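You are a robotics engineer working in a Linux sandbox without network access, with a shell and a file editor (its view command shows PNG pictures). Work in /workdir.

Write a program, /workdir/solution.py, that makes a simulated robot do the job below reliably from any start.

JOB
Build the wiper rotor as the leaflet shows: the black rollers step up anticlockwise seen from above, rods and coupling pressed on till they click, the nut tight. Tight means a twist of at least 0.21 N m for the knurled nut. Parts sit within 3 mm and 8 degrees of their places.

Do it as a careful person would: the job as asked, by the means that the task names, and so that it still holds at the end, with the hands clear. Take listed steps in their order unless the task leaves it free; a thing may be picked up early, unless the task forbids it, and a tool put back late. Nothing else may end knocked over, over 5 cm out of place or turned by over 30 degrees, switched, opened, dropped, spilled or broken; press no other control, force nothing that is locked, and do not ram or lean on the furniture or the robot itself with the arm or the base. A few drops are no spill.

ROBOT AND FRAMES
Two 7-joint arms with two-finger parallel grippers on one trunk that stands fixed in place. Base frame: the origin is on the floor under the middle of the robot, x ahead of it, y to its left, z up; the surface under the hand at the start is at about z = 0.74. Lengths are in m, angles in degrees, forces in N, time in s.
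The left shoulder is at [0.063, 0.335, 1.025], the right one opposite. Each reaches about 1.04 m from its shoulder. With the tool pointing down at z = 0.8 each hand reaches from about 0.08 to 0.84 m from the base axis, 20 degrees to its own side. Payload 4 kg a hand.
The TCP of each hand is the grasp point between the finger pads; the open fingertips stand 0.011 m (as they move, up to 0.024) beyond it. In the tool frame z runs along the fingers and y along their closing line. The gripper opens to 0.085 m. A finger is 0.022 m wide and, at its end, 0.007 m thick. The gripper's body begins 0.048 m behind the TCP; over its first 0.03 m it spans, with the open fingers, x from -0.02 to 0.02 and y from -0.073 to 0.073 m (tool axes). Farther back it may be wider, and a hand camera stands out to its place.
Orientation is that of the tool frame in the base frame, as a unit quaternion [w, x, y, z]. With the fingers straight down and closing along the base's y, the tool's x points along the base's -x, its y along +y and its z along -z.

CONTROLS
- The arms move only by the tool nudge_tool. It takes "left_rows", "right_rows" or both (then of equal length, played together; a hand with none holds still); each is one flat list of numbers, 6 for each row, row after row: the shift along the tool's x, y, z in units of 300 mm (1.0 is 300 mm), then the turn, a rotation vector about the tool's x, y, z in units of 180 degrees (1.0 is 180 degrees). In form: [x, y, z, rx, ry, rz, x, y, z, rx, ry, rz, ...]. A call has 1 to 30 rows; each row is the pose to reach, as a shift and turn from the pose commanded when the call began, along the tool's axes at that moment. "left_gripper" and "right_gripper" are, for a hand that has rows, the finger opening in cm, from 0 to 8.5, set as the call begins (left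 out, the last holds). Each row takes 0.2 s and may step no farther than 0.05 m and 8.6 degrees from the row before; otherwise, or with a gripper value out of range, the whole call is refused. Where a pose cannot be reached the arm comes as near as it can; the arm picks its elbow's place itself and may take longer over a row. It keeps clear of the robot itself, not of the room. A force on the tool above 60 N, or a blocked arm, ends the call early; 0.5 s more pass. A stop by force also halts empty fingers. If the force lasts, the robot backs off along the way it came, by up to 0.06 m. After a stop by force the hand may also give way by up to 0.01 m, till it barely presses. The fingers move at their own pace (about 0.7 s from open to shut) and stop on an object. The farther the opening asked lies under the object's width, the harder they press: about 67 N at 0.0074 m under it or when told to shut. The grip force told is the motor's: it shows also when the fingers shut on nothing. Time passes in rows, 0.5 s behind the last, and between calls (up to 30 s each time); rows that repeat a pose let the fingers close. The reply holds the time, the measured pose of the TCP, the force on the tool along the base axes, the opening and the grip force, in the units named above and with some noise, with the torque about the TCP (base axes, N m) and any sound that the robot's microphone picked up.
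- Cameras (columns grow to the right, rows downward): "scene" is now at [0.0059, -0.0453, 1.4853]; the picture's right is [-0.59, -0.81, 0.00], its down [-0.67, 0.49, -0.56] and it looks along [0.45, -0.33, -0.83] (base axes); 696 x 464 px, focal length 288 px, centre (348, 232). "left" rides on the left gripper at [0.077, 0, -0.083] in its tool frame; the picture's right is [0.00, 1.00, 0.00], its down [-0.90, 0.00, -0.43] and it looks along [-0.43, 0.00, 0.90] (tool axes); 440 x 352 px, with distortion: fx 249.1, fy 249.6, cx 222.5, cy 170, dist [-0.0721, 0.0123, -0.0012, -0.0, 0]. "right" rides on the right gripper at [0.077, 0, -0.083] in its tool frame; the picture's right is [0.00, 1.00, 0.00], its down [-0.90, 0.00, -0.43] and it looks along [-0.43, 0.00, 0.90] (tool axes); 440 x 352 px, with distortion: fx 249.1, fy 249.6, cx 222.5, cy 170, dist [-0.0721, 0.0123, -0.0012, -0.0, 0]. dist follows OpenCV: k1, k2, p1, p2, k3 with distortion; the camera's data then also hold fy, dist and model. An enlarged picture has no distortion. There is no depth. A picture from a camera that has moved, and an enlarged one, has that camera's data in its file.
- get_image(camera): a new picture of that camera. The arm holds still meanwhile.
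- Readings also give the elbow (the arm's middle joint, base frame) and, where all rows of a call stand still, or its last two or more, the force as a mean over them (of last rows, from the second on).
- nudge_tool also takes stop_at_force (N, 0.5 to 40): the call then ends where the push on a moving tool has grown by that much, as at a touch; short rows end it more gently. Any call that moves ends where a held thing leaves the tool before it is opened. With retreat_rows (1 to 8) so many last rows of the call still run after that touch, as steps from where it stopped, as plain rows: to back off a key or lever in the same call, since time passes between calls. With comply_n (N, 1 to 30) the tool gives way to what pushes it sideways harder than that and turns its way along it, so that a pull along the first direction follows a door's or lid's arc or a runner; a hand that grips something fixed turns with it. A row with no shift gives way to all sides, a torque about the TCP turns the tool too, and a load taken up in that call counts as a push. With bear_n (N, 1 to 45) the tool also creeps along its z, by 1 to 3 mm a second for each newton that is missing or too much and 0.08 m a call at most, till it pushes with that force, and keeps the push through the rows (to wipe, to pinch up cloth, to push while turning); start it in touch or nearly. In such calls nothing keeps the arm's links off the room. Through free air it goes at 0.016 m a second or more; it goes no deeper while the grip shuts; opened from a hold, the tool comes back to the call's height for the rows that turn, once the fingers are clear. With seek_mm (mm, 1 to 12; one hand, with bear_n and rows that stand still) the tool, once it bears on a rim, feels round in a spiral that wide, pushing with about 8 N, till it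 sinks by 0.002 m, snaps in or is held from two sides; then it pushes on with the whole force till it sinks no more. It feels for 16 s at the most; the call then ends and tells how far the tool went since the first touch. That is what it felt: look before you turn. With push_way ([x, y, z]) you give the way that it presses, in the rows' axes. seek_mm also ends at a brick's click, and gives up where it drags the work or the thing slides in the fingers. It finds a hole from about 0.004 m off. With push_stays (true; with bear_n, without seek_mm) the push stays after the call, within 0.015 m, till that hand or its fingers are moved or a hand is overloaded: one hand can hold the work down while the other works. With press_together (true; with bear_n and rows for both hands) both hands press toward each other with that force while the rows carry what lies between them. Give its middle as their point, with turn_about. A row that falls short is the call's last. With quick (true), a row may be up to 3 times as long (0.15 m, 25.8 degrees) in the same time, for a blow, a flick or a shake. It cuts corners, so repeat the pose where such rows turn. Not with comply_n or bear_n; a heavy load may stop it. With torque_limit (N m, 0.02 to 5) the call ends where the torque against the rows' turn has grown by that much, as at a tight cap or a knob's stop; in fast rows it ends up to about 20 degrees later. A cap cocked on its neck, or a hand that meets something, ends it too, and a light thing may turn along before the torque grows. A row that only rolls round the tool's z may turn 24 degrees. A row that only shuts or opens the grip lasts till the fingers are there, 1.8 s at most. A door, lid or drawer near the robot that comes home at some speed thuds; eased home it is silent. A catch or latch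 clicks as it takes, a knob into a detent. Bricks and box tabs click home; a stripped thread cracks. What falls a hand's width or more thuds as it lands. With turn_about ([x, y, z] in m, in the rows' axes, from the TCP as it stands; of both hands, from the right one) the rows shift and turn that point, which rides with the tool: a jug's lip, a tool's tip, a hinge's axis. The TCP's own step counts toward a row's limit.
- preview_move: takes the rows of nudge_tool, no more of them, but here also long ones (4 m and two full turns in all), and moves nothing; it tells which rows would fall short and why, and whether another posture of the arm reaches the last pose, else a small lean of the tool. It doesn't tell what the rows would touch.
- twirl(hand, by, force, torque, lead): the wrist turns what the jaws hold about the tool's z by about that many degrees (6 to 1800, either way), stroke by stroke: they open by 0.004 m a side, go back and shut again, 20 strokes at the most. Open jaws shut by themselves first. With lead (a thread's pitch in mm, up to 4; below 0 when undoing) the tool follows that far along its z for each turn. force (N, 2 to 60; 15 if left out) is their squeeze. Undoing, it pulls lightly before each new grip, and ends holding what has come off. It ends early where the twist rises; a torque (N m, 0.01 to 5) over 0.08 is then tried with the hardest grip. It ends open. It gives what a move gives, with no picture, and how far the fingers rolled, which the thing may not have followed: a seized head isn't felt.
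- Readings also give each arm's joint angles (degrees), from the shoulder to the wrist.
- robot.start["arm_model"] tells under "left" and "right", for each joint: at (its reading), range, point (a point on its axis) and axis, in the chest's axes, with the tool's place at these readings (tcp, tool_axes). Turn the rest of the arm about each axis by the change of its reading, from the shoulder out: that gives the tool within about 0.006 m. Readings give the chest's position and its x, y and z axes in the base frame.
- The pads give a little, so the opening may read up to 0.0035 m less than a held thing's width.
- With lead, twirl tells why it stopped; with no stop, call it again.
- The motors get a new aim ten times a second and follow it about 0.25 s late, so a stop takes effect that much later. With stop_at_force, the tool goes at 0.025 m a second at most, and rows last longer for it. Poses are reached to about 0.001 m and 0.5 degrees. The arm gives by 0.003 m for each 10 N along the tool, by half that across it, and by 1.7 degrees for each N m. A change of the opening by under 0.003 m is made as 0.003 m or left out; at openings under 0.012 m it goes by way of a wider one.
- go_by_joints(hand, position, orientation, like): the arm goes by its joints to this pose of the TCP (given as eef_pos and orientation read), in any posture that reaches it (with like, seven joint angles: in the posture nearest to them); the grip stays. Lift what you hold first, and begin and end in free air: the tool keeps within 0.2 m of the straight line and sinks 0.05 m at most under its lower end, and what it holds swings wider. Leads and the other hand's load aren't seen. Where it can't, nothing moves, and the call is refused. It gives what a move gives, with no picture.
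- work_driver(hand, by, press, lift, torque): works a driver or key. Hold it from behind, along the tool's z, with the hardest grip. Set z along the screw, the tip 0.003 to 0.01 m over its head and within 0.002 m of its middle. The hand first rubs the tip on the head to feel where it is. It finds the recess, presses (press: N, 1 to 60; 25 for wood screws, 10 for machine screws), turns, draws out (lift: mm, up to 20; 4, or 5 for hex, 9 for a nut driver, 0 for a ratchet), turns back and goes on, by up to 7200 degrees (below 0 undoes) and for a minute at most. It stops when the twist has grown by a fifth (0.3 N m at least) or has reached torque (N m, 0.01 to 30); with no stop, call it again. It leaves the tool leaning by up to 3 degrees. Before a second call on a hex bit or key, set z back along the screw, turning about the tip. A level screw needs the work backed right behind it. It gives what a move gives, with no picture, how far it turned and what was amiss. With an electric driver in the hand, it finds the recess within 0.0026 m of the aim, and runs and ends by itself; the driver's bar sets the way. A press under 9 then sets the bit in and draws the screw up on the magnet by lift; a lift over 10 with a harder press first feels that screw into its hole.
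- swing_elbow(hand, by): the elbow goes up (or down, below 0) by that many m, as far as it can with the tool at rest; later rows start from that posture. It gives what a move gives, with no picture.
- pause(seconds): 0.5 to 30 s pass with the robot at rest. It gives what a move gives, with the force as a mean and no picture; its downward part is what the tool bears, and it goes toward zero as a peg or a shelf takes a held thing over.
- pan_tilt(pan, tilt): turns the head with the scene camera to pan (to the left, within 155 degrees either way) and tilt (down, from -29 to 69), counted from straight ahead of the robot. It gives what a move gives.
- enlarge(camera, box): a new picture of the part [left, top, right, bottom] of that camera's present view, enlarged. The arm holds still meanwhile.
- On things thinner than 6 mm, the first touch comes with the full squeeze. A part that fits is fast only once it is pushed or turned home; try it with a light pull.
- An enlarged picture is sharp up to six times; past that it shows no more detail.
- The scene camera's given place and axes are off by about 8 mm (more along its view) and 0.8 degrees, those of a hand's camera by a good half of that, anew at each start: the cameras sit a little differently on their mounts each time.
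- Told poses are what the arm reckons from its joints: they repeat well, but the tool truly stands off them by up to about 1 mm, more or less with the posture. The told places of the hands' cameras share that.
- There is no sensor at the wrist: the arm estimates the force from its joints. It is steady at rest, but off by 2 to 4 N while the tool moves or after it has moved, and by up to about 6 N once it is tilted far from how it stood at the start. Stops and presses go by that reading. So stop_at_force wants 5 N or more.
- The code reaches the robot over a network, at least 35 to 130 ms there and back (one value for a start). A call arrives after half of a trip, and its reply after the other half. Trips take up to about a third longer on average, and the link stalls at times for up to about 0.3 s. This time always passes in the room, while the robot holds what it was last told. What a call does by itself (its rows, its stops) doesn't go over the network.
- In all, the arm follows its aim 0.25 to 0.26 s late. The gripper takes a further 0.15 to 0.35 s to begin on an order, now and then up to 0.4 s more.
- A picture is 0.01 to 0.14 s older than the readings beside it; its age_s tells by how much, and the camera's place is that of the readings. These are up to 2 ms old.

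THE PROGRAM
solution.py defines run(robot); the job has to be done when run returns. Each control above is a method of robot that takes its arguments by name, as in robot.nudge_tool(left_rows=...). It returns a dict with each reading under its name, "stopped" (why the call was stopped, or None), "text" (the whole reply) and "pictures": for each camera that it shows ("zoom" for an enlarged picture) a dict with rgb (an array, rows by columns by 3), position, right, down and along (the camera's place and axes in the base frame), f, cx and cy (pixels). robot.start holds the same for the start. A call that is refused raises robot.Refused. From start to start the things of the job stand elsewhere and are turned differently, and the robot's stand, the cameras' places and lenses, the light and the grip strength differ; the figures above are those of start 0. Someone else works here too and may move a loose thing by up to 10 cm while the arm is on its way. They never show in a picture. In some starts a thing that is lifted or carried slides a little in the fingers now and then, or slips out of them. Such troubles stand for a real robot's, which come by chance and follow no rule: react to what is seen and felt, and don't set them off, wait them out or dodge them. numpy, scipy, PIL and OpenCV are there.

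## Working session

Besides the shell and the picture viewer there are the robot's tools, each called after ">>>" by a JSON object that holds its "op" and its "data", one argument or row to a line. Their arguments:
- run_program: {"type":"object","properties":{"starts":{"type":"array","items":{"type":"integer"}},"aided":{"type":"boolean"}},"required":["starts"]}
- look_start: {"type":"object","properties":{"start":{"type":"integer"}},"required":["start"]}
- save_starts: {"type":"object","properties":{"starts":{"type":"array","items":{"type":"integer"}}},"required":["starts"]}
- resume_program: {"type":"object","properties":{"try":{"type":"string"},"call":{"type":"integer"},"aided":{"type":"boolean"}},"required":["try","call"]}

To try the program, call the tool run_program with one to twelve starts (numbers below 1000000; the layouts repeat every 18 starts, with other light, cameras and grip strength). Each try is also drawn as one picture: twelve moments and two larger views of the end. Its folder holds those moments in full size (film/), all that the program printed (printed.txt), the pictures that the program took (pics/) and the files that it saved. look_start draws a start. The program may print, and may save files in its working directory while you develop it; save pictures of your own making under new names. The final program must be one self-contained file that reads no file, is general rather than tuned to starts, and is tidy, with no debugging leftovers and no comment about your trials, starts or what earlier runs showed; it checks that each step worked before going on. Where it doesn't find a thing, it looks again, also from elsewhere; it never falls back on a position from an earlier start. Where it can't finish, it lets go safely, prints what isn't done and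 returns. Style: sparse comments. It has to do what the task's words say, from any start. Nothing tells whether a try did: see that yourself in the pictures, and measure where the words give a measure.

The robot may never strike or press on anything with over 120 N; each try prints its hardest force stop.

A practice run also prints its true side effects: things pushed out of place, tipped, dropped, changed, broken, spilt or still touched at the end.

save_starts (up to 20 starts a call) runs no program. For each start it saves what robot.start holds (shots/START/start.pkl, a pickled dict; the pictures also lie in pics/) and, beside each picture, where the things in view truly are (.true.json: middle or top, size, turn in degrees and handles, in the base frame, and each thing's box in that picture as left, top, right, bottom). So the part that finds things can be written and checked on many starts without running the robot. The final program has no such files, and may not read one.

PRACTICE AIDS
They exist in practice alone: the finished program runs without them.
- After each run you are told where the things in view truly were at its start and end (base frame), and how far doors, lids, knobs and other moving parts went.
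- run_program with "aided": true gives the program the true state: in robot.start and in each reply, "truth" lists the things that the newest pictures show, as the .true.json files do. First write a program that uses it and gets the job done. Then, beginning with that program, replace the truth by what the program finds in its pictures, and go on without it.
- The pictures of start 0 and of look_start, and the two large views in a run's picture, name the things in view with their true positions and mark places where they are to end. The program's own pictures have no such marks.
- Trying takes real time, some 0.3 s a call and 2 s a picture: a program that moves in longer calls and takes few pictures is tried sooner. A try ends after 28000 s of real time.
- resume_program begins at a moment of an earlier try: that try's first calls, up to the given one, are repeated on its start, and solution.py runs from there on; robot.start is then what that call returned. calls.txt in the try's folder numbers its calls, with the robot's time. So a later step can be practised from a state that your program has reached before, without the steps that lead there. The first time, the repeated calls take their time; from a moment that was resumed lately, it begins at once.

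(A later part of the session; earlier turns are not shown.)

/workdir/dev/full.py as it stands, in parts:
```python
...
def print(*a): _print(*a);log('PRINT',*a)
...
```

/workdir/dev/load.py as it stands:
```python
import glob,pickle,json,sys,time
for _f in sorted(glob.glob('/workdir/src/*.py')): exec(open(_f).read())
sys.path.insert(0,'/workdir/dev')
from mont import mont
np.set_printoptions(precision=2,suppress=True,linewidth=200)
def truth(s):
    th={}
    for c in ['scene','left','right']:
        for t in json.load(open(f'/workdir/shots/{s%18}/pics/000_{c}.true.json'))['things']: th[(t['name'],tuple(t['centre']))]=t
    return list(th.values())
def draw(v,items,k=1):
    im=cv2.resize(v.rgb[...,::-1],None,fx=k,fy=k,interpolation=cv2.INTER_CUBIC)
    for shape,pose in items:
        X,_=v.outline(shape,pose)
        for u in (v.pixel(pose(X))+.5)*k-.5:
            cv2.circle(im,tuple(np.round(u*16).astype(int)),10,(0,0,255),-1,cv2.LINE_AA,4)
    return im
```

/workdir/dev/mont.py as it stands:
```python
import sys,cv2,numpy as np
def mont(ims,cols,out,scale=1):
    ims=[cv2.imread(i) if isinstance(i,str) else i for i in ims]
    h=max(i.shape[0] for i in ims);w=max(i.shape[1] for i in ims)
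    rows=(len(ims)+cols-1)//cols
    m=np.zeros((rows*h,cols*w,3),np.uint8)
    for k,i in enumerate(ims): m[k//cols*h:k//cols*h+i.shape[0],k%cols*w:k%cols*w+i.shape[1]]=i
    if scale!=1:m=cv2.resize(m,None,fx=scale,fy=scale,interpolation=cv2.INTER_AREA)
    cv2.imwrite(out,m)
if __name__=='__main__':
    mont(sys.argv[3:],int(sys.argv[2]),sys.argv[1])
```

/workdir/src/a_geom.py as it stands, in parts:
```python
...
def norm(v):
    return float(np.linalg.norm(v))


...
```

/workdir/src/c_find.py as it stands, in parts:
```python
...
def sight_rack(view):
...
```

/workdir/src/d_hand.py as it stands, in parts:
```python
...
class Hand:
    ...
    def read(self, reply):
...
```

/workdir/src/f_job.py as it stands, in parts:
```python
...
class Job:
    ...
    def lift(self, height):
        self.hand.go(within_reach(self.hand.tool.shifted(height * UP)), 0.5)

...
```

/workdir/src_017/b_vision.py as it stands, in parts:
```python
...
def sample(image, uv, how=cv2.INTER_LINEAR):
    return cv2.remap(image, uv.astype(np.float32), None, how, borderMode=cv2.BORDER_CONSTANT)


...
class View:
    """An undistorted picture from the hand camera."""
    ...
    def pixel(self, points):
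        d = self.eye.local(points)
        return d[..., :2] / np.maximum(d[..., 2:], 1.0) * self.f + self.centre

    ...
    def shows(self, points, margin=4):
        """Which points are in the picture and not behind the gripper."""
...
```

>>> {"op": "run_program", "data": {
  "starts": [0,1,4,7,9,10]
}}

```text
start 0: the program ran to its end; ended at 919 s after 583 calls; force stops 0; side effects: none; picture: runs/018_start0/film.png
truly, at the start (base frame, m): rotor shaft middle [0.406, -0.404, 0.836], turned -105.0 degrees; thrust ring middle [0.559, -0.084, 0.744], turned -110.0 degrees; short roller middle [0.312, -0.084, 0.75], turned -69.0 degrees; long roller middle [0.327, -0.025, 0.758], turned -45.0 degrees; long roller middle [0.488, 0.114, 0.758], turned 20.0 degrees; thrust ring middle [0.317, 0.078, 0.744], turned -102.0 degrees; long roller middle [0.384, -0.099, 0.758], turned -113.0 degrees; short roller middle [0.502, -0.061, 0.75], turned -170.0 degrees; long roller middle [0.539, -0.007, 0.758], turned -177.0 degrees; thrust ring middle [0.318, 0.026, 0.744], turned 33.0 degrees; long roller middle [0.441, 0.015, 0.758], turned -103.0 degrees; long roller middle [0.432, -0.072, 0.758], turned 176.0 degrees; short roller middle [0.569, -0.167, 0.75], turned -55.0 degrees; top spider middle [0.453, -0.207, 0.75], turned -14.0 degrees; distributor dish middle [0.226, -0.484, 0.747], turned -95.0 degrees; guide rod middle [0.625, -0.235, 0.807], turned -90.0 degrees
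truly, at the end (base frame, m): rotor shaft middle [0.408, -0.403, 0.836], turned -119.0 degrees; thrust ring middle [0.445, -0.38, 0.764], turned 124.0 degrees; short roller middle [0.37, -0.382, 0.815], turned -114.0 degrees; long roller middle [0.445, -0.381, 0.807], turned -144.0 degrees; long roller middle [0.37, -0.382, 0.843], turned -58.0 degrees; long roller middle [0.369, -0.381, 0.787], turned -163.0 degrees; short roller middle [0.409, -0.446, 0.851], turned -128.0 degrees; long roller middle [0.409, -0.446, 0.823], turned -134.0 degrees; long roller middle [0.446, -0.38, 0.843], turned -142.0 degrees; long roller middle [0.41, -0.448, 0.787], turned -143.0 degrees; short roller middle [0.446, -0.379, 0.779], turned -83.0 degrees; top spider middle [0.408, -0.414, 0.873], turned 1.0 degrees; distributor dish middle [0.408, -0.403, 0.89], turned -175.0 degrees; guide rod middle [0.409, -0.447, 0.812], turned -37.0 degrees; guide rod middle [0.369, -0.382, 0.812], turned -88.0 degrees; guide rod middle [0.446, -0.38, 0.812], turned -68.0 degrees
The nut took a twist of about 0.58 N m.
The rotor is built.

start 1: the program ran to its end; ended at 337 s after 198 calls; force stops 0; side effects: rotor roller21 is still touched; picture: runs/018_start1/film.png
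truly, at the start (base frame, m): rotor shaft middle [0.733, -0.136, 0.836], turned -170.0 degrees; thrust ring middle [0.374, 0.112, 0.744], turned 93.0 degrees; short roller middle [0.473, -0.126, 0.75], turned -119.0 degrees; long roller middle [0.523, -0.034, 0.758], turned 122.0 degrees; long roller middle [0.524, 0.023, 0.758], turned 89.0 degrees; thrust ring middle [0.555, -0.175, 0.744], turned 100.0 degrees; long roller middle [0.613, -0.064, 0.758], turned 15.0 degrees; short roller middle [0.613, -0.147, 0.75], turned 84.0 degrees; long roller middle [0.465, -0.075, 0.758], turned 61.0 degrees; thrust ring middle [0.355, -0.019, 0.744], turned 115.0 degrees; long roller middle [0.406, -0.13, 0.758], turned -52.0 degrees; long roller middle [0.525, -0.112, 0.758], turned -5.0 degrees; short roller middle [0.655, 0.074, 0.75], turned 24.0 degrees; top spider middle [0.48, -0.328, 0.75], turned -98.0 degrees; distributor dish middle [0.43, -0.474, 0.747], turned 82.0 degrees; guide rod middle [0.775, -0.235, 0.807], turned -90.0 degrees
truly, at the end (base frame, m): rotor shaft middle [0.733, -0.136, 0.836], turned -170.0 degrees; thrust ring middle [0.775, -0.15, 0.765], turned -35.0 degrees; short roller middle [0.473, -0.126, 0.75], turned -119.0 degrees; long roller middle [0.523, -0.034, 0.758], turned 122.0 degrees; long roller middle [0.524, 0.023, 0.758], turned 89.0 degrees; thrust ring middle [0.725, -0.093, 0.765], turned -89.0 degrees; long roller middle [0.699, -0.165, 0.787], turned 42.0 degrees; short roller middle [0.725, -0.092, 0.779], turned 155.0 degrees; long roller middle [0.465, -0.075, 0.758], turned 61.0 degrees; thrust ring middle [0.7, -0.165, 0.765], turned 124.0 degrees; long roller middle [0.406, -0.13, 0.758], turned -52.0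 degrees; long roller middle [0.525, -0.112, 0.783], turned -5.0 degrees; short roller middle [0.655, 0.074, 0.75], turned 24.0 degrees; top spider middle [0.48, -0.328, 0.75], turned -98.0 degrees; distributor dish middle [0.43, -0.474, 0.747], turned 82.0 degrees; guide rod middle [0.725, -0.093, 0.812], turned -129.0 degrees
white roller in layer 1 of rod C: the white roller cannot be fitted with this grip
white roller in layer 1 of rod C: the white roller cannot be fitted with this grip
white roller in layer 1 of rod C: the white roller cannot be fitted with this grip
white roller in layer 1 of rod C: the white roller cannot be fitted with this grip
white roller in layer 1 of rod C: the white roller cannot be fitted with this grip
white roller in layer 1 of rod C: the white roller cannot be fitted with this grip
white roller in layer 1 of rod C: the white roller cannot be fitted with this grip
Stopped: white roller in layer 1 of rod C keeps failing. Not done: white roller in layer 1 of rod C, white roller in layer 2 of rod A, black roller in layer 2 of rod B, white roller in layer 2 of rod C, white roller in layer 3 of rod A, white roller in layer 3 of rod B, black roller in layer 3 of rod C, top spider, distributor dish, knurled nut, coupling

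start 4: the program ran to its end; ended at 930 s after 552 calls; force stops 0; side effects: none; picture: runs/018_start4/film.png
truly, at the start (base frame, m): rotor shaft middle [0.557, -0.215, 0.836], turned 82.0 degrees; thrust ring middle [0.71, -0.047, 0.744], turned -133.0 degrees; short roller middle [0.652, -0.089, 0.75], turned 135.0 degrees; long roller middle [0.432, 0.013, 0.758], turned -45.0 degrees; long roller middle [0.557, 0.045, 0.758], turned -7.0 degrees; thrust ring middle [0.424, -0.087, 0.744], turned -139.0 degrees; long roller middle [0.721, 0.006, 0.758], turned 150.0 degrees; short roller middle [0.579, -0.016, 0.75], turned 19.0 degrees; long roller middle [0.519, -0.008, 0.758], turned 6.0 degrees; thrust ring middle [0.657, 0.045, 0.744], turned 89.0 degrees; long roller middle [0.638, -0.023, 0.758], turned -134.0 degrees; long roller middle [0.341, 0.002, 0.758], turned 12.0 degrees; short roller middle [0.608, 0.069, 0.75], turned 7.0 degrees; top spider middle [0.38, -0.266, 0.75], turned 178.0 degrees; distributor dish middle [0.407, -0.371, 0.747], turned -64.0 degrees; guide rod middle [0.725, -0.235, 0.807], turned -90.0 degrees
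truly, at the end (base frame, m): rotor shaft middle [0.557, -0.215, 0.836], turned 82.0 degrees; thrust ring middle [0.529, -0.249, 0.765], turned -79.0 degrees; short roller middle [0.541, -0.175, 0.779], turned -57.0 degrees; long roller middle [0.54, -0.175, 0.807], turned -112.0 degrees; long roller middle [0.601, -0.221, 0.823], turned -63.0 degrees; thrust ring middle [0.54, -0.174, 0.765], turned 99.0 degrees; long roller middle [0.695, -0.003, 0.753], turned 94.0 degrees; short roller middle [0.53, -0.249, 0.815], turned 58.0 degrees; long roller middle [0.6, -0.222, 0.787], turned -54.0 degrees; thrust ring middle [0.6, -0.222, 0.765], turned -56.0 degrees; long roller middle [0.53, -0.25, 0.787], turned -94.0 degrees; long roller middle [0.541, -0.174, 0.843], turned -77.0 degrees; short roller middle [0.608, 0.069, 0.75], turned 7.0 degrees; top spider middle [0.38, -0.266, 0.75], turned 178.0 degrees; distributor dish middle [0.407, -0.371, 0.747], turned -64.0 degrees; guide rod middle [0.54, -0.174, 0.812], turned 2.0 degrees
thrust ring on rod B: the move was cut short
black roller in layer 1 of rod A: the move was cut short
white roller in layer 3 of rod A: the move was cut short
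white roller in layer 3 of rod B: no white roller is to be had
white roller in layer 3 of rod B: no white roller is to be had
white roller in layer 3 of rod B: no white roller is to be had
white roller in layer 3 of rod B: no white roller is to be had
white roller in layer 3 of rod B: no white roller is to be had
white roller in layer 3 of rod B: no white roller is to be had
white roller in layer 3 of rod B: no white roller is to be had
Stopped: white roller in layer 3 of rod B keeps failing. Not done: white roller in layer 3 of rod B, black roller in layer 3 of rod C, top spider, distributor dish, knurled nut, coupling

start 7: the program ran to its end; ended at 1348 s after 753 calls; force stops 0; side effects: none; picture: runs/018_start7/film.png
truly, at the start (base frame, m): rotor shaft middle [0.54, -0.05, 0.836], turned 90.0 degrees; thrust ring middle [0.625, -0.156, 0.744], turned -26.0 degrees; short roller middle [0.301, -0.154, 0.75], turned -31.0 degrees; long roller middle [0.406, 0.049, 0.758], turned -37.0 degrees; long roller middle [0.587, -0.261, 0.758], turned -140.0 degrees; thrust ring middle [0.361, 0.108, 0.744], turned -9.0 degrees; long roller middle [0.552, 0.047, 0.758], turned -13.0 degrees; short roller middle [0.251, 0.06, 0.75], turned 70.0 degrees; long roller middle [0.428, -0.078, 0.758], turned -122.0 degrees; thrust ring middle [0.654, -0.02, 0.744], turned -109.0 degrees; long roller middle [0.626, 0.07, 0.758], turned 32.0 degrees; long roller middle [0.501, 0.05, 0.758], turned 45.0 degrees; short roller middle [0.543, -0.365, 0.75], turned 158.0 degrees; top spider middle [0.292, -0.022, 0.75], turned 0.0 degrees; distributor dish middle [0.491, -0.166, 0.747], turned -67.0 degrees; guide rod middle [0.675, -0.185, 0.807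], turned -90.0 degrees
truly, at the end (base frame, m): rotor shaft middle [0.543, -0.047, 0.836], turned 77.0 degrees; thrust ring middle [0.53, -0.005, 0.765], turned -97.0 degrees; short roller middle [0.586, -0.057, 0.779], turned -124.0 degrees; long roller middle [0.587, -0.057, 0.843], turned -69.0 degrees; long roller middle [0.531, -0.006, 0.843], turned 167.0 degrees; thrust ring middle [0.513, -0.079, 0.765], turned -53.0 degrees; long roller middle [0.531, -0.004, 0.787], turned -86.0 degrees; short roller middle [0.53, -0.006, 0.815], turned -42.0 degrees; long roller middle [0.586, -0.058, 0.807], turned -158.0 degrees; thrust ring middle [0.586, -0.057, 0.765], turned 162.0 degrees; long roller middle [0.514, -0.08, 0.823], turned 19.0 degrees; long roller middle [0.513, -0.079, 0.787], turned 8.0 degrees; short roller middle [0.514, -0.079, 0.851], turned 176.0 degrees; top spider middle [0.536, -0.055, 0.873], turned -44.0 degrees; distributor dish middle [0.543, -0.047, 0.89], turned -31.0 degrees; guide rod middle [0.586, -0.057, 0.812], turned -114.0 degrees
The nut took a twist of about 0.41 N m.
coupling: the move was cut short
coupling: no coupling is to be had
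coupling: no coupling is to be had
coupling: no coupling is to be had
coupling: no coupling is to be had
coupling: no coupling is to be had
coupling: no coupling is to be had
Stopped: coupling keeps failing. Not done: coupling

start 9: the program ran to its end; ended at 737 s after 432 calls; force stops 0; side effects: none; picture: runs/018_start9/film.png
truly, at the start (base frame, m): rotor shaft middle [0.606, -0.13, 0.836], turned 164.0 degrees; thrust ring middle [0.477, -0.037, 0.744], turned 111.0 degrees; short roller middle [0.414, -0.277, 0.75], turned -168.0 degrees; long roller middle [0.513, 0.023, 0.758], turned -36.0 degrees; long roller middle [0.352, -0.095, 0.758], turned -115.0 degrees; thrust ring middle [0.631, -0.31, 0.744], turned 45.0 degrees; long roller middle [0.305, -0.174, 0.758], turned -172.0 degrees; short roller middle [0.607, 0.0, 0.75], turned 50.0 degrees; long roller middle [0.477, -0.157, 0.758], turned -152.0 degrees; thrust ring middle [0.429, -0.123, 0.744], turned -146.0 degrees; long roller middle [0.311, 0.049, 0.758], turned 27.0 degrees; long roller middle [0.578, 0.076, 0.758], turned 56.0 degrees; short roller middle [0.408, 0.014, 0.75], turned 63.0 degrees; top spider middle [0.315, -0.305, 0.75], turned 112.0 degrees; distributor dish middle [0.452, -0.466, 0.747], turned 32.0 degrees; guide rod middle [0.675, -0.285, 0.807], turned -90.0 degrees
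truly, at the end (base frame, m): rotor shaft middle [0.606, -0.13, 0.836], turned 164.0 degrees; thrust ring middle [0.618, -0.088, 0.765], turned 17.0 degrees; short roller middle [0.564, -0.14, 0.815], turned -143.0 degrees; long roller middle [0.637, -0.161, 0.787], turned -128.0 degrees; long roller middle [0.637, -0.162, 0.823], turned -53.0 degrees; thrust ring middle [0.637, -0.161, 0.765], turned 161.0 degrees; long roller middle [0.618, -0.087, 0.843], turned -166.0 degrees; short roller middle [0.618, -0.086, 0.779], turned 5.0 degrees; long roller middle [0.563, -0.141, 0.787], turned -166.0 degrees; thrust ring middle [0.564, -0.14, 0.765], turned -131.0 degrees; long roller middle [0.564, -0.141, 0.843], turned -9.0 degrees; long roller middle [0.618, -0.088, 0.807], turned -68.0 degrees; short roller middle [0.637, -0.162, 0.851], turned -34.0 degrees; top spider middle [0.614, -0.138, 0.873], turned 44.0 degrees; distributor dish middle [0.606, -0.13, 0.89], turned 47.0 degrees; guide rod middle [0.618, -0.087, 0.812], turned -25.0 degrees
knurled nut: no knurled nut is to be had
knurled nut: no knurled nut is to be had
knurled nut: no knurled nut is to be had
knurled nut: no knurled nut is to be had
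knurled nut: no knurled nut is to be had
knurled nut: no knurled nut is to be had
knurled nut: no knurled nut is to be had
Stopped: knurled nut keeps failing. Not done: knurled nut, coupling

start 10: the program ran to its end; ended at 999 s after 610 calls; force stops 0; side effects: none; picture: runs/018_start10/film.png
truly, at the start (base frame, m): rotor shaft middle [0.571, -0.098, 0.836], turned -81.0 degrees; thrust ring middle [0.724, -0.054, 0.744], turned 150.0 degrees; short roller middle [0.317, 0.127, 0.75], turned -96.0 degrees; long roller middle [0.595, 0.175, 0.758], turned 33.0 degrees; long roller middle [0.363, -0.175, 0.758], turned -11.0 degrees; thrust ring middle [0.61, 0.117, 0.744], turned 33.0 degrees; long roller middle [0.548, 0.064, 0.758], turned 147.0 degrees; short roller middle [0.337, 0.044, 0.75], turned -66.0 degrees; long roller middle [0.386, -0.055, 0.758], turned -131.0 degrees; thrust ring middle [0.519, 0.112, 0.744], turned 20.0 degrees; long roller middle [0.357, -0.227, 0.758], turned 34.0 degrees; long roller middle [0.487, -0.204, 0.758], turned -147.0 degrees; short roller middle [0.495, 0.044, 0.75], turned 92.0 degrees; top spider middle [0.496, -0.306, 0.75], turned -107.0 degrees; distributor dish middle [0.655, -0.319, 0.747], turned -99.0 degrees; guide rod middle [0.725, -0.185, 0.807], turned -90.0 degrees
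truly, at the end (base frame, m): rotor shaft middle [0.571, -0.097, 0.836], turned -86.0 degrees; thrust ring middle [0.59, -0.058, 0.765], turned 62.0 degrees; short roller middle [0.596, -0.134, 0.851], turned 137.0 degrees; long roller middle [0.528, -0.1, 0.843], turned 16.0 degrees; long roller middle [0.597, -0.133, 0.823], turned 53.0 degrees; thrust ring middle [0.596, -0.134, 0.765], turned 89.0 degrees; long roller middle [0.596, -0.134, 0.787], turned -165.0 degrees; short roller middle [0.528, -0.1, 0.815], turned -92.0 degrees; long roller middle [0.591, -0.058, 0.807], turned 59.0 degrees; thrust ring middle [0.528, -0.1, 0.765], turned -36.0 degrees; long roller middle [0.591, -0.058, 0.843], turned 38.0 degrees; long roller middle [0.527, -0.1, 0.787], turned -136.0 degrees; short roller middle [0.59, -0.057, 0.779], turned 179.0 degrees; top spider middle [0.561, -0.098, 0.873], turned -87.0 degrees; distributor dish middle [0.571, -0.097, 0.89], turned -107.0 degrees; guide rod middle [0.59, -0.058, 0.812], turned -47.0 degrees
thrust ring on rod A: the thrust ring is not where it was
The nut took a twist of about 0.26 N m.
The rotor is built.
```

```bash
cd /workdir
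for s in 0 7 10; do echo "start $s"; grep -h "  spin" runs/018_start$s/log.txt | awk '{printf "%s:%s/%s ", $4,$2,$6}'; echo; grep -h "  spin" runs/018_start$s/log.txt | tail -4 | cut -c1-140; done; grep -n -B6 "cannot be fitted" runs/018_start1/log.txt | head -12 | cut -c1-170; echo; grep -n -B5 -A12 "coupling: the move was" runs/018_start7/log.txt | cut -c1-170;  grep -n -A8 "== knurled" runs/018_start9/log.txt | cut -c1-170; grep "stock" runs/018_start9/log.txt | sed -n '1p;$p' | cut -c1-700
```

```text
start 0
120:-0.0/0.15 240:0.0/0.20 360:-0.0/0.12 480:0.1/0.03 600:0.0/0.22 720:-0.1/0.09 840:0.0/-0.04 960:-0.0/0.07 1080:0.0/-0.06 1200:-0.0/0.04 1320:0.2/0.13 1440:-0.2/-0.10 1560:0.0/0.06 1680:0.1/0.20 1800:-0.0/0.04 1810:0.0/0.10 1820:0.0/0.00 1830:0.0/0.20 1840:-0.1/0.08 1850:0.0/0.17 1860:-0.0/0.06 1870:-0.1/-0.03 1880:-0.0/0.09 1890:0.0/0.05 1900:0.1/0.04 1910:0.2/0.06 1920:-0.1/0.05 1930:0.0/0.10 1940:0.0/0.25 1950:0.1/0.15 1960:-0.3/-0.05 1970:0.1/0.15 1980:-0.1/0.12 1990:-0.1/0.17 2000:0.2/0.18 2010:-0.1/0.20 2020:0.1/0.32 2030:0.2/0.06 2040:-0.1/0.11 2050:0.0/0.06 2060:0.0/0.08 2070:0.0/0.09 2080:-0.1/-0.03 2090:0.1/0.03 2100:0.0/0.08 2110:-0.1/0.17 2120:-0.1/0.12 2130:0.1/0.09 2140:0.0/0.08 2150:0.2/0.12 2160:-0.1/0.24 2170:0.0/0.33 2180:0.2/0.48 2190:5.8/0.68 2200:7.2/0.61 
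  spin 0.0 wound 2170 tq 0.33 F [-2.3 -1.6 15.1] rotor [ 407.5 -402.9  740.6] yaw 44.4 z 925.8
  spin 0.2 wound 2180 tq 0.48 F [-1.  -0.7 13.8] rotor [ 407.7 -402.8  740.9] yaw 44.2 z 925.7
  spin 5.8 wound 2190 tq 0.68 F [ 1.  -1.1  9.5] rotor [ 408.6 -402.6  740.3] yaw 38.4 z 924.9
  spin 7.2 wound 2200 tq 0.61 F [ 0.6 -1.  12.8] rotor [ 409.1 -402.7  740.4] yaw 31.1 z 924.4
start 7
120:-0.1/0.20 240:-0.1/0.22 360:-0.1/0.18 480:-0.0/0.07 600:0.1/0.15 720:-0.0/0.25 840:0.0/0.14 960:-0.0/0.22 1080:0.0/0.19 1200:-0.0/0.04 1320:0.0/0.15 1440:0.0/0.19 1560:0.0/0.17 1680:-0.0/0.17 1800:-0.0/0.29 1810:0.3/0.13 1820:0.0/0.04 1830:-0.0/0.10 1840:-0.0/0.16 1850:0.0/0.17 1860:-0.0/0.17 1870:-0.3/0.22 1880:-0.0/0.15 1890:-0.1/0.34 1900:0.0/0.21 1910:0.0/0.26 1920:0.1/0.18 1930:0.2/0.03 1940:0.0/0.12 1950:-0.0/0.20 1960:0.2/0.06 1970:-0.1/0.15 1980:-0.1/0.14 1990:-0.3/0.10 2000:-0.0/0.13 2010:-0.0/0.10 2020:-0.0/0.29 2030:0.1/0.20 2040:0.1/0.07 2050:0.2/0.15 2060:0.0/0.28 2070:-0.0/0.22 2080:0.0/0.19 2090:0.0/0.15 2100:-0.1/0.10 2110:-0.3/0.40 2120:-0.0/0.28 2130:-0.0/0.12 2140:-0.1/0.05 2150:0.1/0.27 2160:0.1/0.37 2170:0.3/0.25 2180:0.2/0.56 2190:5.4/0.59 2200:7.5/0.60 
  spin 0.3 wound 2170 tq 0.25 F [-5.6 -0.1 10.4] rotor [542.3 -50.4 739.8] yaw -0.9 z 925.5
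  spin 0.2 wound 2180 tq 0.56 F [-6.3 -1.8 11.2] rotor [542.4 -50.3 739.6] yaw -1.1 z 925.2
  spin 5.4 wound 2190 tq 0.59 F [-3.8 -2.4  9.5] rotor [543.4 -49.2 739.7] yaw -6.5 z 925.2
  spin 7.5 wound 2200 tq 0.60 F [-2.   1.4 12.6] rotor [544.  -48.7 739.5] yaw -14.0 z 924.8
start 10
120:-0.0/0.18 240:-0.0/0.08 360:0.0/0.19 480:0.0/0.14 600:0.0/0.10 720:-0.0/-0.05 840:0.0/0.18 960:0.0/0.16 1080:-0.0/0.07 1200:0.1/0.08 1320:-0.1/0.23 1440:0.1/-0.03 1560:-0.0/0.14 1680:-0.0/0.08 1800:-0.0/0.05 1810:0.2/0.09 1820:0.0/0.12 1830:-0.3/0.15 1840:-0.2/0.08 1850:-0.0/0.09 1860:-0.1/0.14 1870:-0.0/0.07 1880:0.1/0.17 1890:0.0/0.15 1900:0.1/0.04 1910:0.0/0.09 1920:0.1/0.09 1930:0.3/0.05 1940:0.0/0.08 1950:-0.3/0.02 1960:-0.2/0.04 1970:-0.1/0.07 1980:-0.1/0.11 1990:-0.0/0.10 2000:0.0/0.01 2010:0.0/0.12 2020:0.1/0.05 2030:0.1/0.12 2040:0.2/0.10 2050:0.2/-0.02 2060:0.0/-0.03 2070:-0.4/0.03 2080:-0.2/0.09 2090:-0.0/0.05 2100:-0.1/0.18 2110:-0.0/0.05 2120:0.0/0.11 2130:0.0/0.15 2140:0.1/0.05 2150:0.1/-0.03 2160:0.2/0.22 2170:0.3/0.41 2180:0.0/0.34 2190:-0.0/0.17 2200:-0.2/0.25 2210:1.0/0.53 2220:0.1/0.38 2230:0.0/0.12 2240:2.1/0.47 2250:2.1/0.38 
  spin 0.1 wound 2220 tq 0.38 F [ 0.4 -0.2  4.1] rotor [571.2 -98.6 741. ] yaw 67.5 z 921.7
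  spin 0.0 wound 2230 tq 0.12 F [ 1.2 -2.7  4.7] rotor [571.3 -98.3 741. ] yaw 67.5 z 921.3
  spin 2.1 wound 2240 tq 0.47 F [-0.8 -1.4  4.9] rotor [570.8 -98.1 740.9] yaw 65.4 z 921.0
  spin 2.1 wound 2250 tq 0.38 F [-1.   0.   3.8] rotor [570.2 -97.7 740.7] yaw 63.2 z 920.6
249-jump<travel<pick t=331.2 [ 529.8 -107.9  826.2] F [ 0.6 -0.3  0.6] w 40.0 g 0  [26 49  0 74  1 69  4]
250-  [37] fit pick [ 525.6 -111.8  740.2] y -150.0 d [-0.6 -0.   0.2] [-0. -0. -0.] sup 0.95
251-play<go<pick t=332.6 [ 530.4 -109.3  806. ] F [0.  0.  0.8] w 40.0 g 0 
252-play<go<pick t=334.2 [ 529.5 -109.5  778.9] F [0.  0.6 1.6] w 40.0 g 0 
253-play<grip<close_on t=335.9 [ 529.6 -109.5  779.2] F [0.1 0.5 2.2] w 25.9 g 52 
254-play<go<lift t=337.1 [ 529.7 -109.4  805.1] F [ 0.1 -0.7 -1.2] w 25.9 g 52 
255:PRINT white roller in layer 1 of rod C: the white roller cannot be fitted with this grip
256:PRINT white roller in layer 1 of rod C: the white roller cannot be fitted with this grip
257:PRINT white roller in layer 1 of rod C: the white roller cannot be fitted with this grip
258:PRINT white roller in layer 1 of rod C: the white roller cannot be fitted with this grip
259:PRINT white roller in layer 1 of rod C: the white roller cannot be fitted with this grip
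260:PRINT white roller in layer 1 of rod C: the white roller cannot be fitted with this grip

742-play<go<pick t=906.5 [ 345.7 -335.4  767.7] F [-2.8  0.9 -0.8] w 47.9 g 0 
743-play<grip<close_on t=908.1 [ 346.2 -335.2  768.5] F [-2.2  1.4  0.3] w 33.3 g 53 
744-play<go<lift t=909.4 [ 345.9 -335.2  793.3] F [-3.4  1.5 -1.3] w 33.3 g 52 
745-play<go<travel t=910.7 [ 346.4 -335.2  822.9] F [-3.   0.4 -0.4] w 33.3 g 53 
746-jump<travel<carry t=912.4 [ 418.3 -232.2  822.7] F [-2.1  1.3 -0.1] w 0.0 g 43 hand): the held thing left the tool; the commanded pose is n [ 16  31  -1 113   3  42  
747:PRINT coupling: the move was cut short
748-play<go<travel t=914.3 [ 418.3 -232.7  822.8] F [-1.8  1.7  0. ] w 84.8 g 0 
749-jump<travel<survey t=917.2 [ 319.8 -170.6 1120.1] F [-0.6  1.9 -0.9] w 84.8 g 0  [ 32  -6  -3  99   4  80 -36]
750-jump<travel<survey t=919.3 [ 470.4 -170.  1119.7] F [-2.6 -1.4  2.4] w 84.8 g 0  [ 25  12   2  80   3  81 -23]
751-jump<travel<survey t=921.9 [ 620.  -169.9 1119.3] F [-4.8 -0.2  1.7] w 84.8 g 0  [ 18  33   1  48   2  91 -16]
752-  stock False trim [ 0.4 -3.2  1.4  0.3  0.   0.2] 
753-jump<travel<survey t=935.7 [ 599.6   30.2 1119.3] F [-1.3  0.5  0.3] w 84.8 g 0  [ 36  48   2  20   3 104 -34]
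754-jump<travel<survey t=938.6 [ 449.8   30.1 1119.8] F [-2.6  1.   1.7] w 84.8 g 0  [ 47  26   1  60   5  88 -46]
755-jump<travel<survey t=940.7 [ 299.6   30.1 1119.7] F [-2.3  0.7  1. ] w 84.8 g 0  [ 60  13  -2  78   8  84 -62]
756-jump<travel<survey t=945.0 [ 299.7 -330.  1119.6] F [-2.  -1.3  0.6] w 84.8 g 0  [  0 -17   0 107   0  81   0]
757-jump<travel<survey t=947.1 [ 450.  -330.4 1119.5] F [-1.6  0.   1.3] w 84.8 g 0  [ 0  4  1 89  0 78  0]
758-jump<travel<survey t=949.5 [ 599.9 -330.2 1119.5] F [-2.6  1.1 -0.8] w 84.8 g 0  [ 1 26  2 60 -1 86  1]
759-  stock False trim [ 0.4 -3.2  1.4  0.3  0.   0.2] 
486:== knurled nut cpu 33
487-  grasp [ 791.5 -420.5  740. ] [inf  0.  0.]
488-  grasp [ 791.5 -420.5  740. ] [inf  0.  0.]
489-play<go<travel t=578.1 [ 606.4 -130.3  957.5] F [-0.9  3.3 -1. ] w 85.1 g 0 
490-jump<travel<survey t=581.0 [ 320.1 -170.5 1119.9] F [ 0.2  0.5 -0.2] w 85.1 g 0  [ 34  -6  -2  99   5  80 -37]
491-jump<travel<survey t=583.0 [ 470.6 -169.9 1119.6] F [-3.2  0.6 -0.3] w 85.1 g 0  [ 23  12   0  80   3  81 -24]
492-jump<travel<survey t=585.5 [ 620.2 -170.6 1120. ] F [-1.8  0.  -0.1] w 85.1 g 0  [ 18  33   2  48   1  91 -17]
493-  stock True trim [-0.2  0.1  0.4  0.1  0.2  0.3] knurl(790,-421,1.0) coupl(472,-273,1.0)
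494-  grasp [ 790.4 -421.6  740. ] [inf  0.  0.]
  stock True trim [-0.2  0.1  0.4  0.1  0.2  0.3] guide(676,-285,1.0) guide(676,-345,1.0) guide(677,-405,1.0) thrus(477,-37,1.0) thrus(429,-123,1.0) thrus(633,-310,1.0) black(414,-277,1.0) black(608,0,1.0) black(408,13,0.9) white(305,-175,1.0) white(478,-157,1.0) white(352,-96,1.0) white(513,23,1.0) white(578,75,1.0) white(312,48,1.0) top s(306,-310,0.9) distr(453,-468,1.0) knurl(791,-420,1.0) coupl(472,-273,1.0)
  stock True trim [-0.2  0.1  0.4  0.1  0.2  0.3] knurl(791,-421,1.0) coupl(471,-274,1.0)
```

```bash
cd /workdir && grep -h -B4 "left the tool" runs/018_start{4,1}/log.txt | cut -c1-175; ls runs/018_start7/film | tail -5; python dev/mont.py /tmp/m.png 2 runs/018_start7/film/$(ls runs/018_start7/film | tail -1) runs/018_start9/film/$(ls runs/018_start9/film | tail -1); python -c "
import cv2;print(cv2.imread('/tmp/m.png').shape)"
```

```text
play<go<pick t=198.9 [711.2 -46.5 766.6] F [-0.8  0.2  0.7] w 36.3 g 0 
play<grip<close_on t=200.7 [711.2 -46.6 766.5] F [-0.7  0.3  0.6] w 21.1 g 39 
play<go<lift t=201.9 [710.7 -47.  791.2] F [-0.5 -0.2 -0.5] w 21.1 g 38 
play<go<travel t=203.2 [711.7 -46.8 818.1] F [ 0.  -0.8 -0.2] w 14.1 g 2 
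jump<travel<carry t=203.8 [711.  -47.1 817.6] F [-0.2 -0.7 -0.3] w 0.0 g 28 hand): the held thing left the tool; the commanded pose is n [23 63 -1 43  1 68  7]
--
play<go<lift t=299.1 [651.1 -79.1 794.6] F [ 0.3 -1.2  0.3] w 26.0 g 39 
play<go<travel t=300.4 [650.8 -79.4 827.6] F [ 0.2 -1.1  0. ] w 26.0 g 39 
jump<travel<carry t=301.6 [651.5 -79.  829.4] F [ 0.5 -0.9 -0.3] w 26.0 g 39  [33 69 -1 33 22 91 57]
play<go<travel t=303.7 [650.3 -79.2 971.1] F [ 0.8 -0.8 -0.1] w 26.0 g 39 
jump<travel<carry t=305.6 [ 617.2 -113.5  975.8] F [ 1.3 -0.9 -0.5] w 0.0 g 28 hand): the held thing left the tool; the commanded pose is n heard: thud [32 52 -1 43 23 97 59]
--
play<go<pick t=510.7 [718.3   4.  779.1] F [ 0.4 -0.4  0.8] w 40.0 g 0 
play<grip<close_on t=512.3 [718.5   4.1 780.1] F [ 0.3 -0.6  1. ] w 26.0 g 39 
play<go<lift t=513.5 [718.9   3.5 804.4] F [ 0.1  0.1 -0.2] w 26.0 g 39 
play<go<travel t=514.8 [718.4   3.7 835. ] F [ 0.3 -1.  -0.6] w 26.0 g 40 
jump<travel<carry t=516.8 [710.1  -7.1 832.7] F [-0.7 -0.2 -0.5] w 0.0 g 29 hand): the held thing left the tool; the commanded pose is n [ 27  61   0  47   2  62 -12]
07_656s.png
08_772s.png
09_904s.png
10_1185s.png
11_1348s.png
(400, 1280, 3)
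```

```bash
cd /workdir && cat > /tmp/v.py <<'EOF'
exec(open('/workdir/dev/load.py').read())
V=pickle.load(open('/workdir/runs/018_start9/views.pkl','rb'))
ims=[]
for v in V[-60:]:
    w=View(v[1],v[2])
    if w.shows(np.array([[791,-421,750.]]),40)[0] and not any(norm(w.eye.p-e)<5 for e,_ in ims): ims.append((w.eye.p,np.ascontiguousarray(v[1]['rgb'][...,::-1])))
print([e for e,_ in ims])
sc=cv2.imread('/workdir/shots/9/pics/000_scene.png')
mont([i for _,i in ims[:2]]+[sc[:352,:440]],3,'/tmp/m2.png')
m=cv2.imread('/tmp/m.png');m2=cv2.imread('/tmp/m2.png')
mont([m,m2],1,'/tmp/m.png')
EOF
python /tmp/v.py; grep -m1 "close_on" runs/018_start10/log.txt | cut -c1-120
```

```text
[array([ 684.37, -170.06, 1212.71])]
play<grip<close_on t=67.9 [ 720.6 -186.6  867.1] F [ 0.8 -1.4  0.6] w 9.5 g 33 
```

View /tmp/m.png

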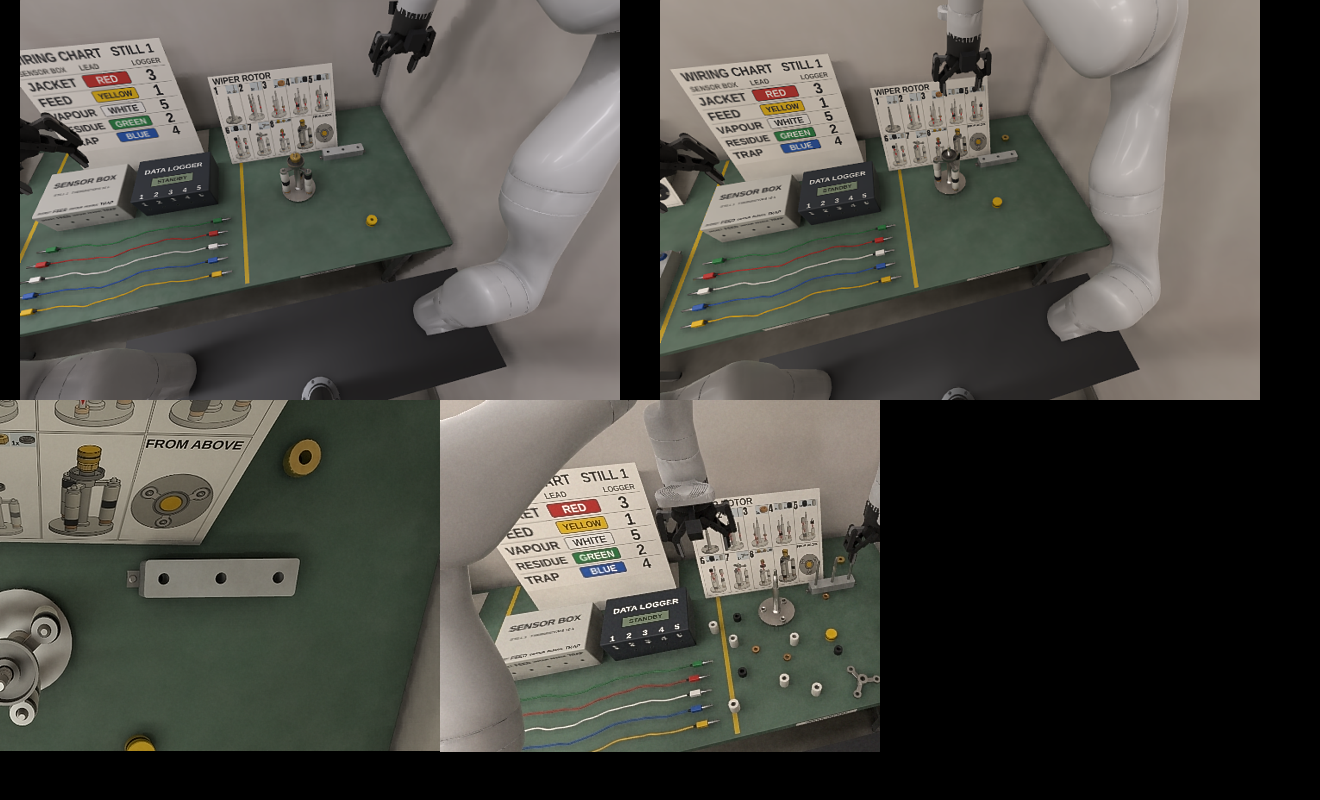

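```bash
cd /workdir && cat > /tmp/v.py <<'EOF'
exec(open('/workdir/dev/load.py').read())
ims=[];seen=set()
for d in sorted(glob.glob('runs/01[478]_start*'))[::-1]:
    s=int(d.split('start')[1])
    if s in seen: continue
    seen.add(s)
    V=pickle.load(open(d+'/views.pkl','rb'));vs=[View(v[1],V[-1][2]) for v in V[:6]]
    sc,rack=max((sight_rack(v) for v in vs),key=lambda f:f[0])
    x,y=np.meshgrid(np.arange(170,-30,-1),np.arange(130,-130,-1),indexing='ij')
    P=rack(np.dstack([x,y,0*x]).astype(float))
    v=max(vs,key=lambda v:v.shows(P[::10,::10]).mean())
    im=np.ascontiguousarray(sample(v.rgb,v.pixel(P))[...,::-1])
    for yy in (60,0,-60): cv2.line(im,(130-yy,0),(130-yy,8),(0,0,255))
    cv2.line(im,(0,170-48),(10,170-48),(0,0,255))
    cv2.putText(im,f'{s} {rack.p[:2].round()}',(2,195),0,.45,(0,255,255));ims.append(im)
V=pickle.load(open('/workdir/runs/018_start7/views.pkl','rb'))
v=View(V[-17][1],V[-17][2]);
for k in range(-18,0):
    v=View(V[k][1],V[k][2]);u=v.pixel(np.array([[420,-240,750.]]))[0]
    if v.shows(np.array([[420,-240,750.]]),70)[0]:
        ims.append(cv2.resize(v.rgb[int(u[1])-70:int(u[1])+70,int(u[0])-70:int(u[0])+70,::-1],(200,200),interpolation=cv2.INTER_CUBIC))
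mont(ims[:15],5,'/tmp/m.png')
EOF
python /tmp/v.py
```

```text
(no output)
```

View /tmp/m.png

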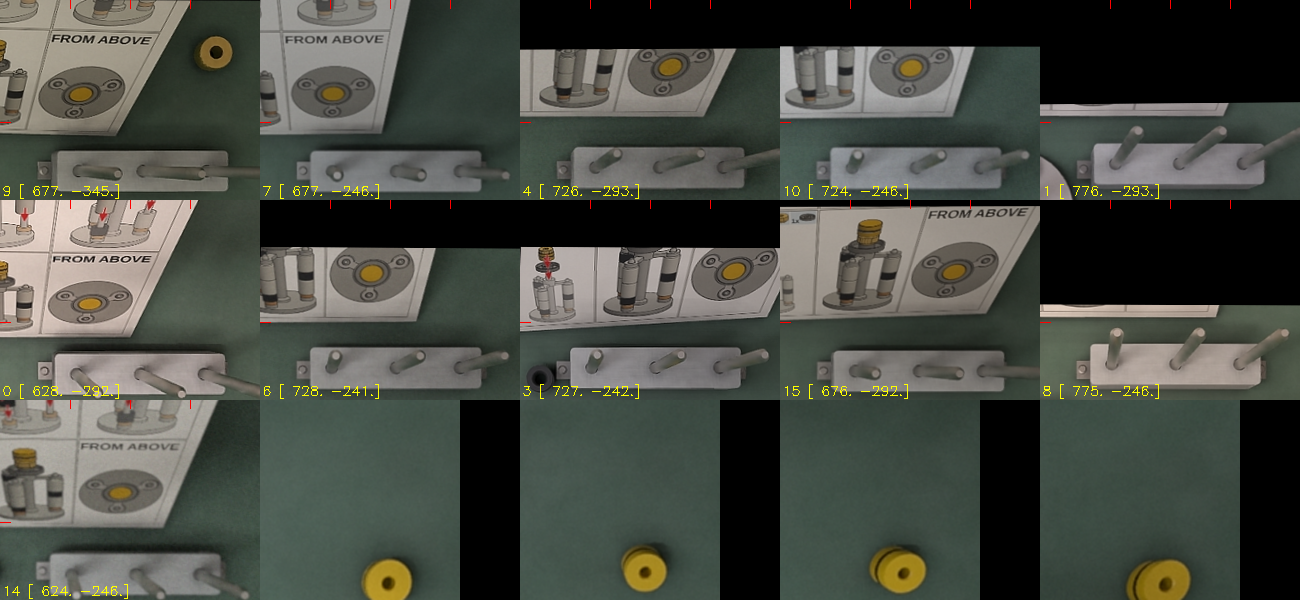

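```bash
cd /workdir
grep -n "grasp \[" runs/018_start1/log.txt | cut -c1-100; grep -n "lined" runs/018_start1/log.txt | cut -c1-100; cat dev/mc.py
```

```text
27:  grasp [ 776.1 -233.   740. ] [  2. 190. -12.]
56:  grasp [ 776.1 -293.   740. ] [  2. 180. -12.]
85:  grasp [ 776.1 -353.   740. ] [  4.1 160.  -32. ]
112:  grasp [ 556.  -173.8  740. ] [  5.1 150.   25. ]
140:  grasp [355.5 -17.5 740. ] [  2.6 230.    0. ]
166:  grasp [374.5 113.5 740. ] [  9.6 190.   32. ]
193:  grasp [ 614.1 -145.5  740. ] [  3. 250.  25.]
220:  grasp [613.9 -62.4 740. ] [  2. 210.   0.]
246:  grasp [ 525.8 -110.   740. ] [ 11.7 210.   12. ]
44:  lined [50.  0.] foot [-0.3  0.  18.7] grip [-22.2   0.3 127.4]
73:  lined [70.  0.] foot [ 0.   0.6 19.4] grip [-22.1   0.4 126.5]
100:  lined [160.   0.] foot [-0.1  0.6 19.4] grip [-57.2  -0.  115.6]
130:  lined [220.    0.9] foot [  0.   -0.2 122.9] grip [ 8.7  0.3 24.9]
156:  lined [140.   50.7] foot [ -0.2  -0.  123.3] grip [-0.9  0.4 23.8]
183:  lined [340.   59.1] foot [ -0.4   0.2 123.6] grip [ 9.   0.3 25.7]
210:  lined [220.   0.] foot [ -0.3  -0.2 113.6] grip [ 3.   0.4 31.4]
236:  lined [140.   28.5] foot [  0.3   0.1 115.1] grip [-0.9  0.4 37.4]
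exec(open('/workdir/dev/load.py').read())
rng=np.random.default_rng(int(sys.argv[1]));S=seats();bad=0;n=0;t0=time.time()
class H: opening=30
for it in range(int(sys.argv[2])):
    j=Job.__new__(Job);j.hand=H;j.held=None
    j.rack=upright((rng.choice([625,675,725,775]),rng.choice([-245,-245,-295,-345]),740))
    while 1:
        p=j.rack((rng.uniform(-345,-40),rng.uniform(-120,240),0));q=p-j.rack.p
        if 270<norm(p[:2]-(60,-330))<705 and not(q[0]>-95 and q[1]<160): break
    j.rotor=upright(p,rng.uniform(0,360));P=[Part(ROD,upright(j.rack(s))) for s in RACK_SLOTS]
    for k in [SPIDER,DISH,NUT,COUPLING]+[RING,BLACK,WHITE,WHITE]*3:
        for _ in range(999):
            r=k in(SPIDER,DISH,NUT,COUPLING)
            p=j.rack((rng.uniform(-422,15),rng.uniform(-195,220) if r else rng.uniform(-140,440) if rng.random()<.4 else rng.uniform(100,440),0));q=p-j.rack.p
            rad=lambda k:52 if k is SPIDER else k.width/2
            if 210<norm(p[:2]-(60,-330))<(700 if r else 790) and norm(p-j.rotor.p)>85+rad(k) and not(q[0]>-40-rad(k) and abs(q[1])<100+rad(k)) and all(norm(p-o.pose.p)>rad(k)+rad(o.kind)+20 for o in P): break
        P.append(Part(k,upright(p,rng.uniform(0,360))))
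    j.parts=P;j.fitted=[]
    for seat in S:
        n+=1
        for part in sorted((p for p in j.parts if p.kind is seat.kind),key=lambda p:norm(p.pose.p-j.rotor.p)):
            r=j.choose_grasp(part,seat)
            if r[0]<np.inf: break
        else:
            bad+=1;print(it,seat.name,'part',part.pose.p[:2].round(),'rel',(part.pose.p-j.rack.p)[:2].round(),'sh %.0f'%norm(part.pose.p[:2]-(60,-330)),'rotor',j.rotor.p[:2].round(),(j.rotor.p-j.rack.p)[:2].round())
        j.parts.remove(part);j.fitted.append(seat)
        if seat.kind is NUT:
            c=j.cloud();w=max(np.subtract(*j.stroke(seat,t,c)) for t in TILTS[:7])
            if w<90: print(it,'stroke',w,j.rotor.p[:2].round())
print(bad,n,time.time()-t0)
```

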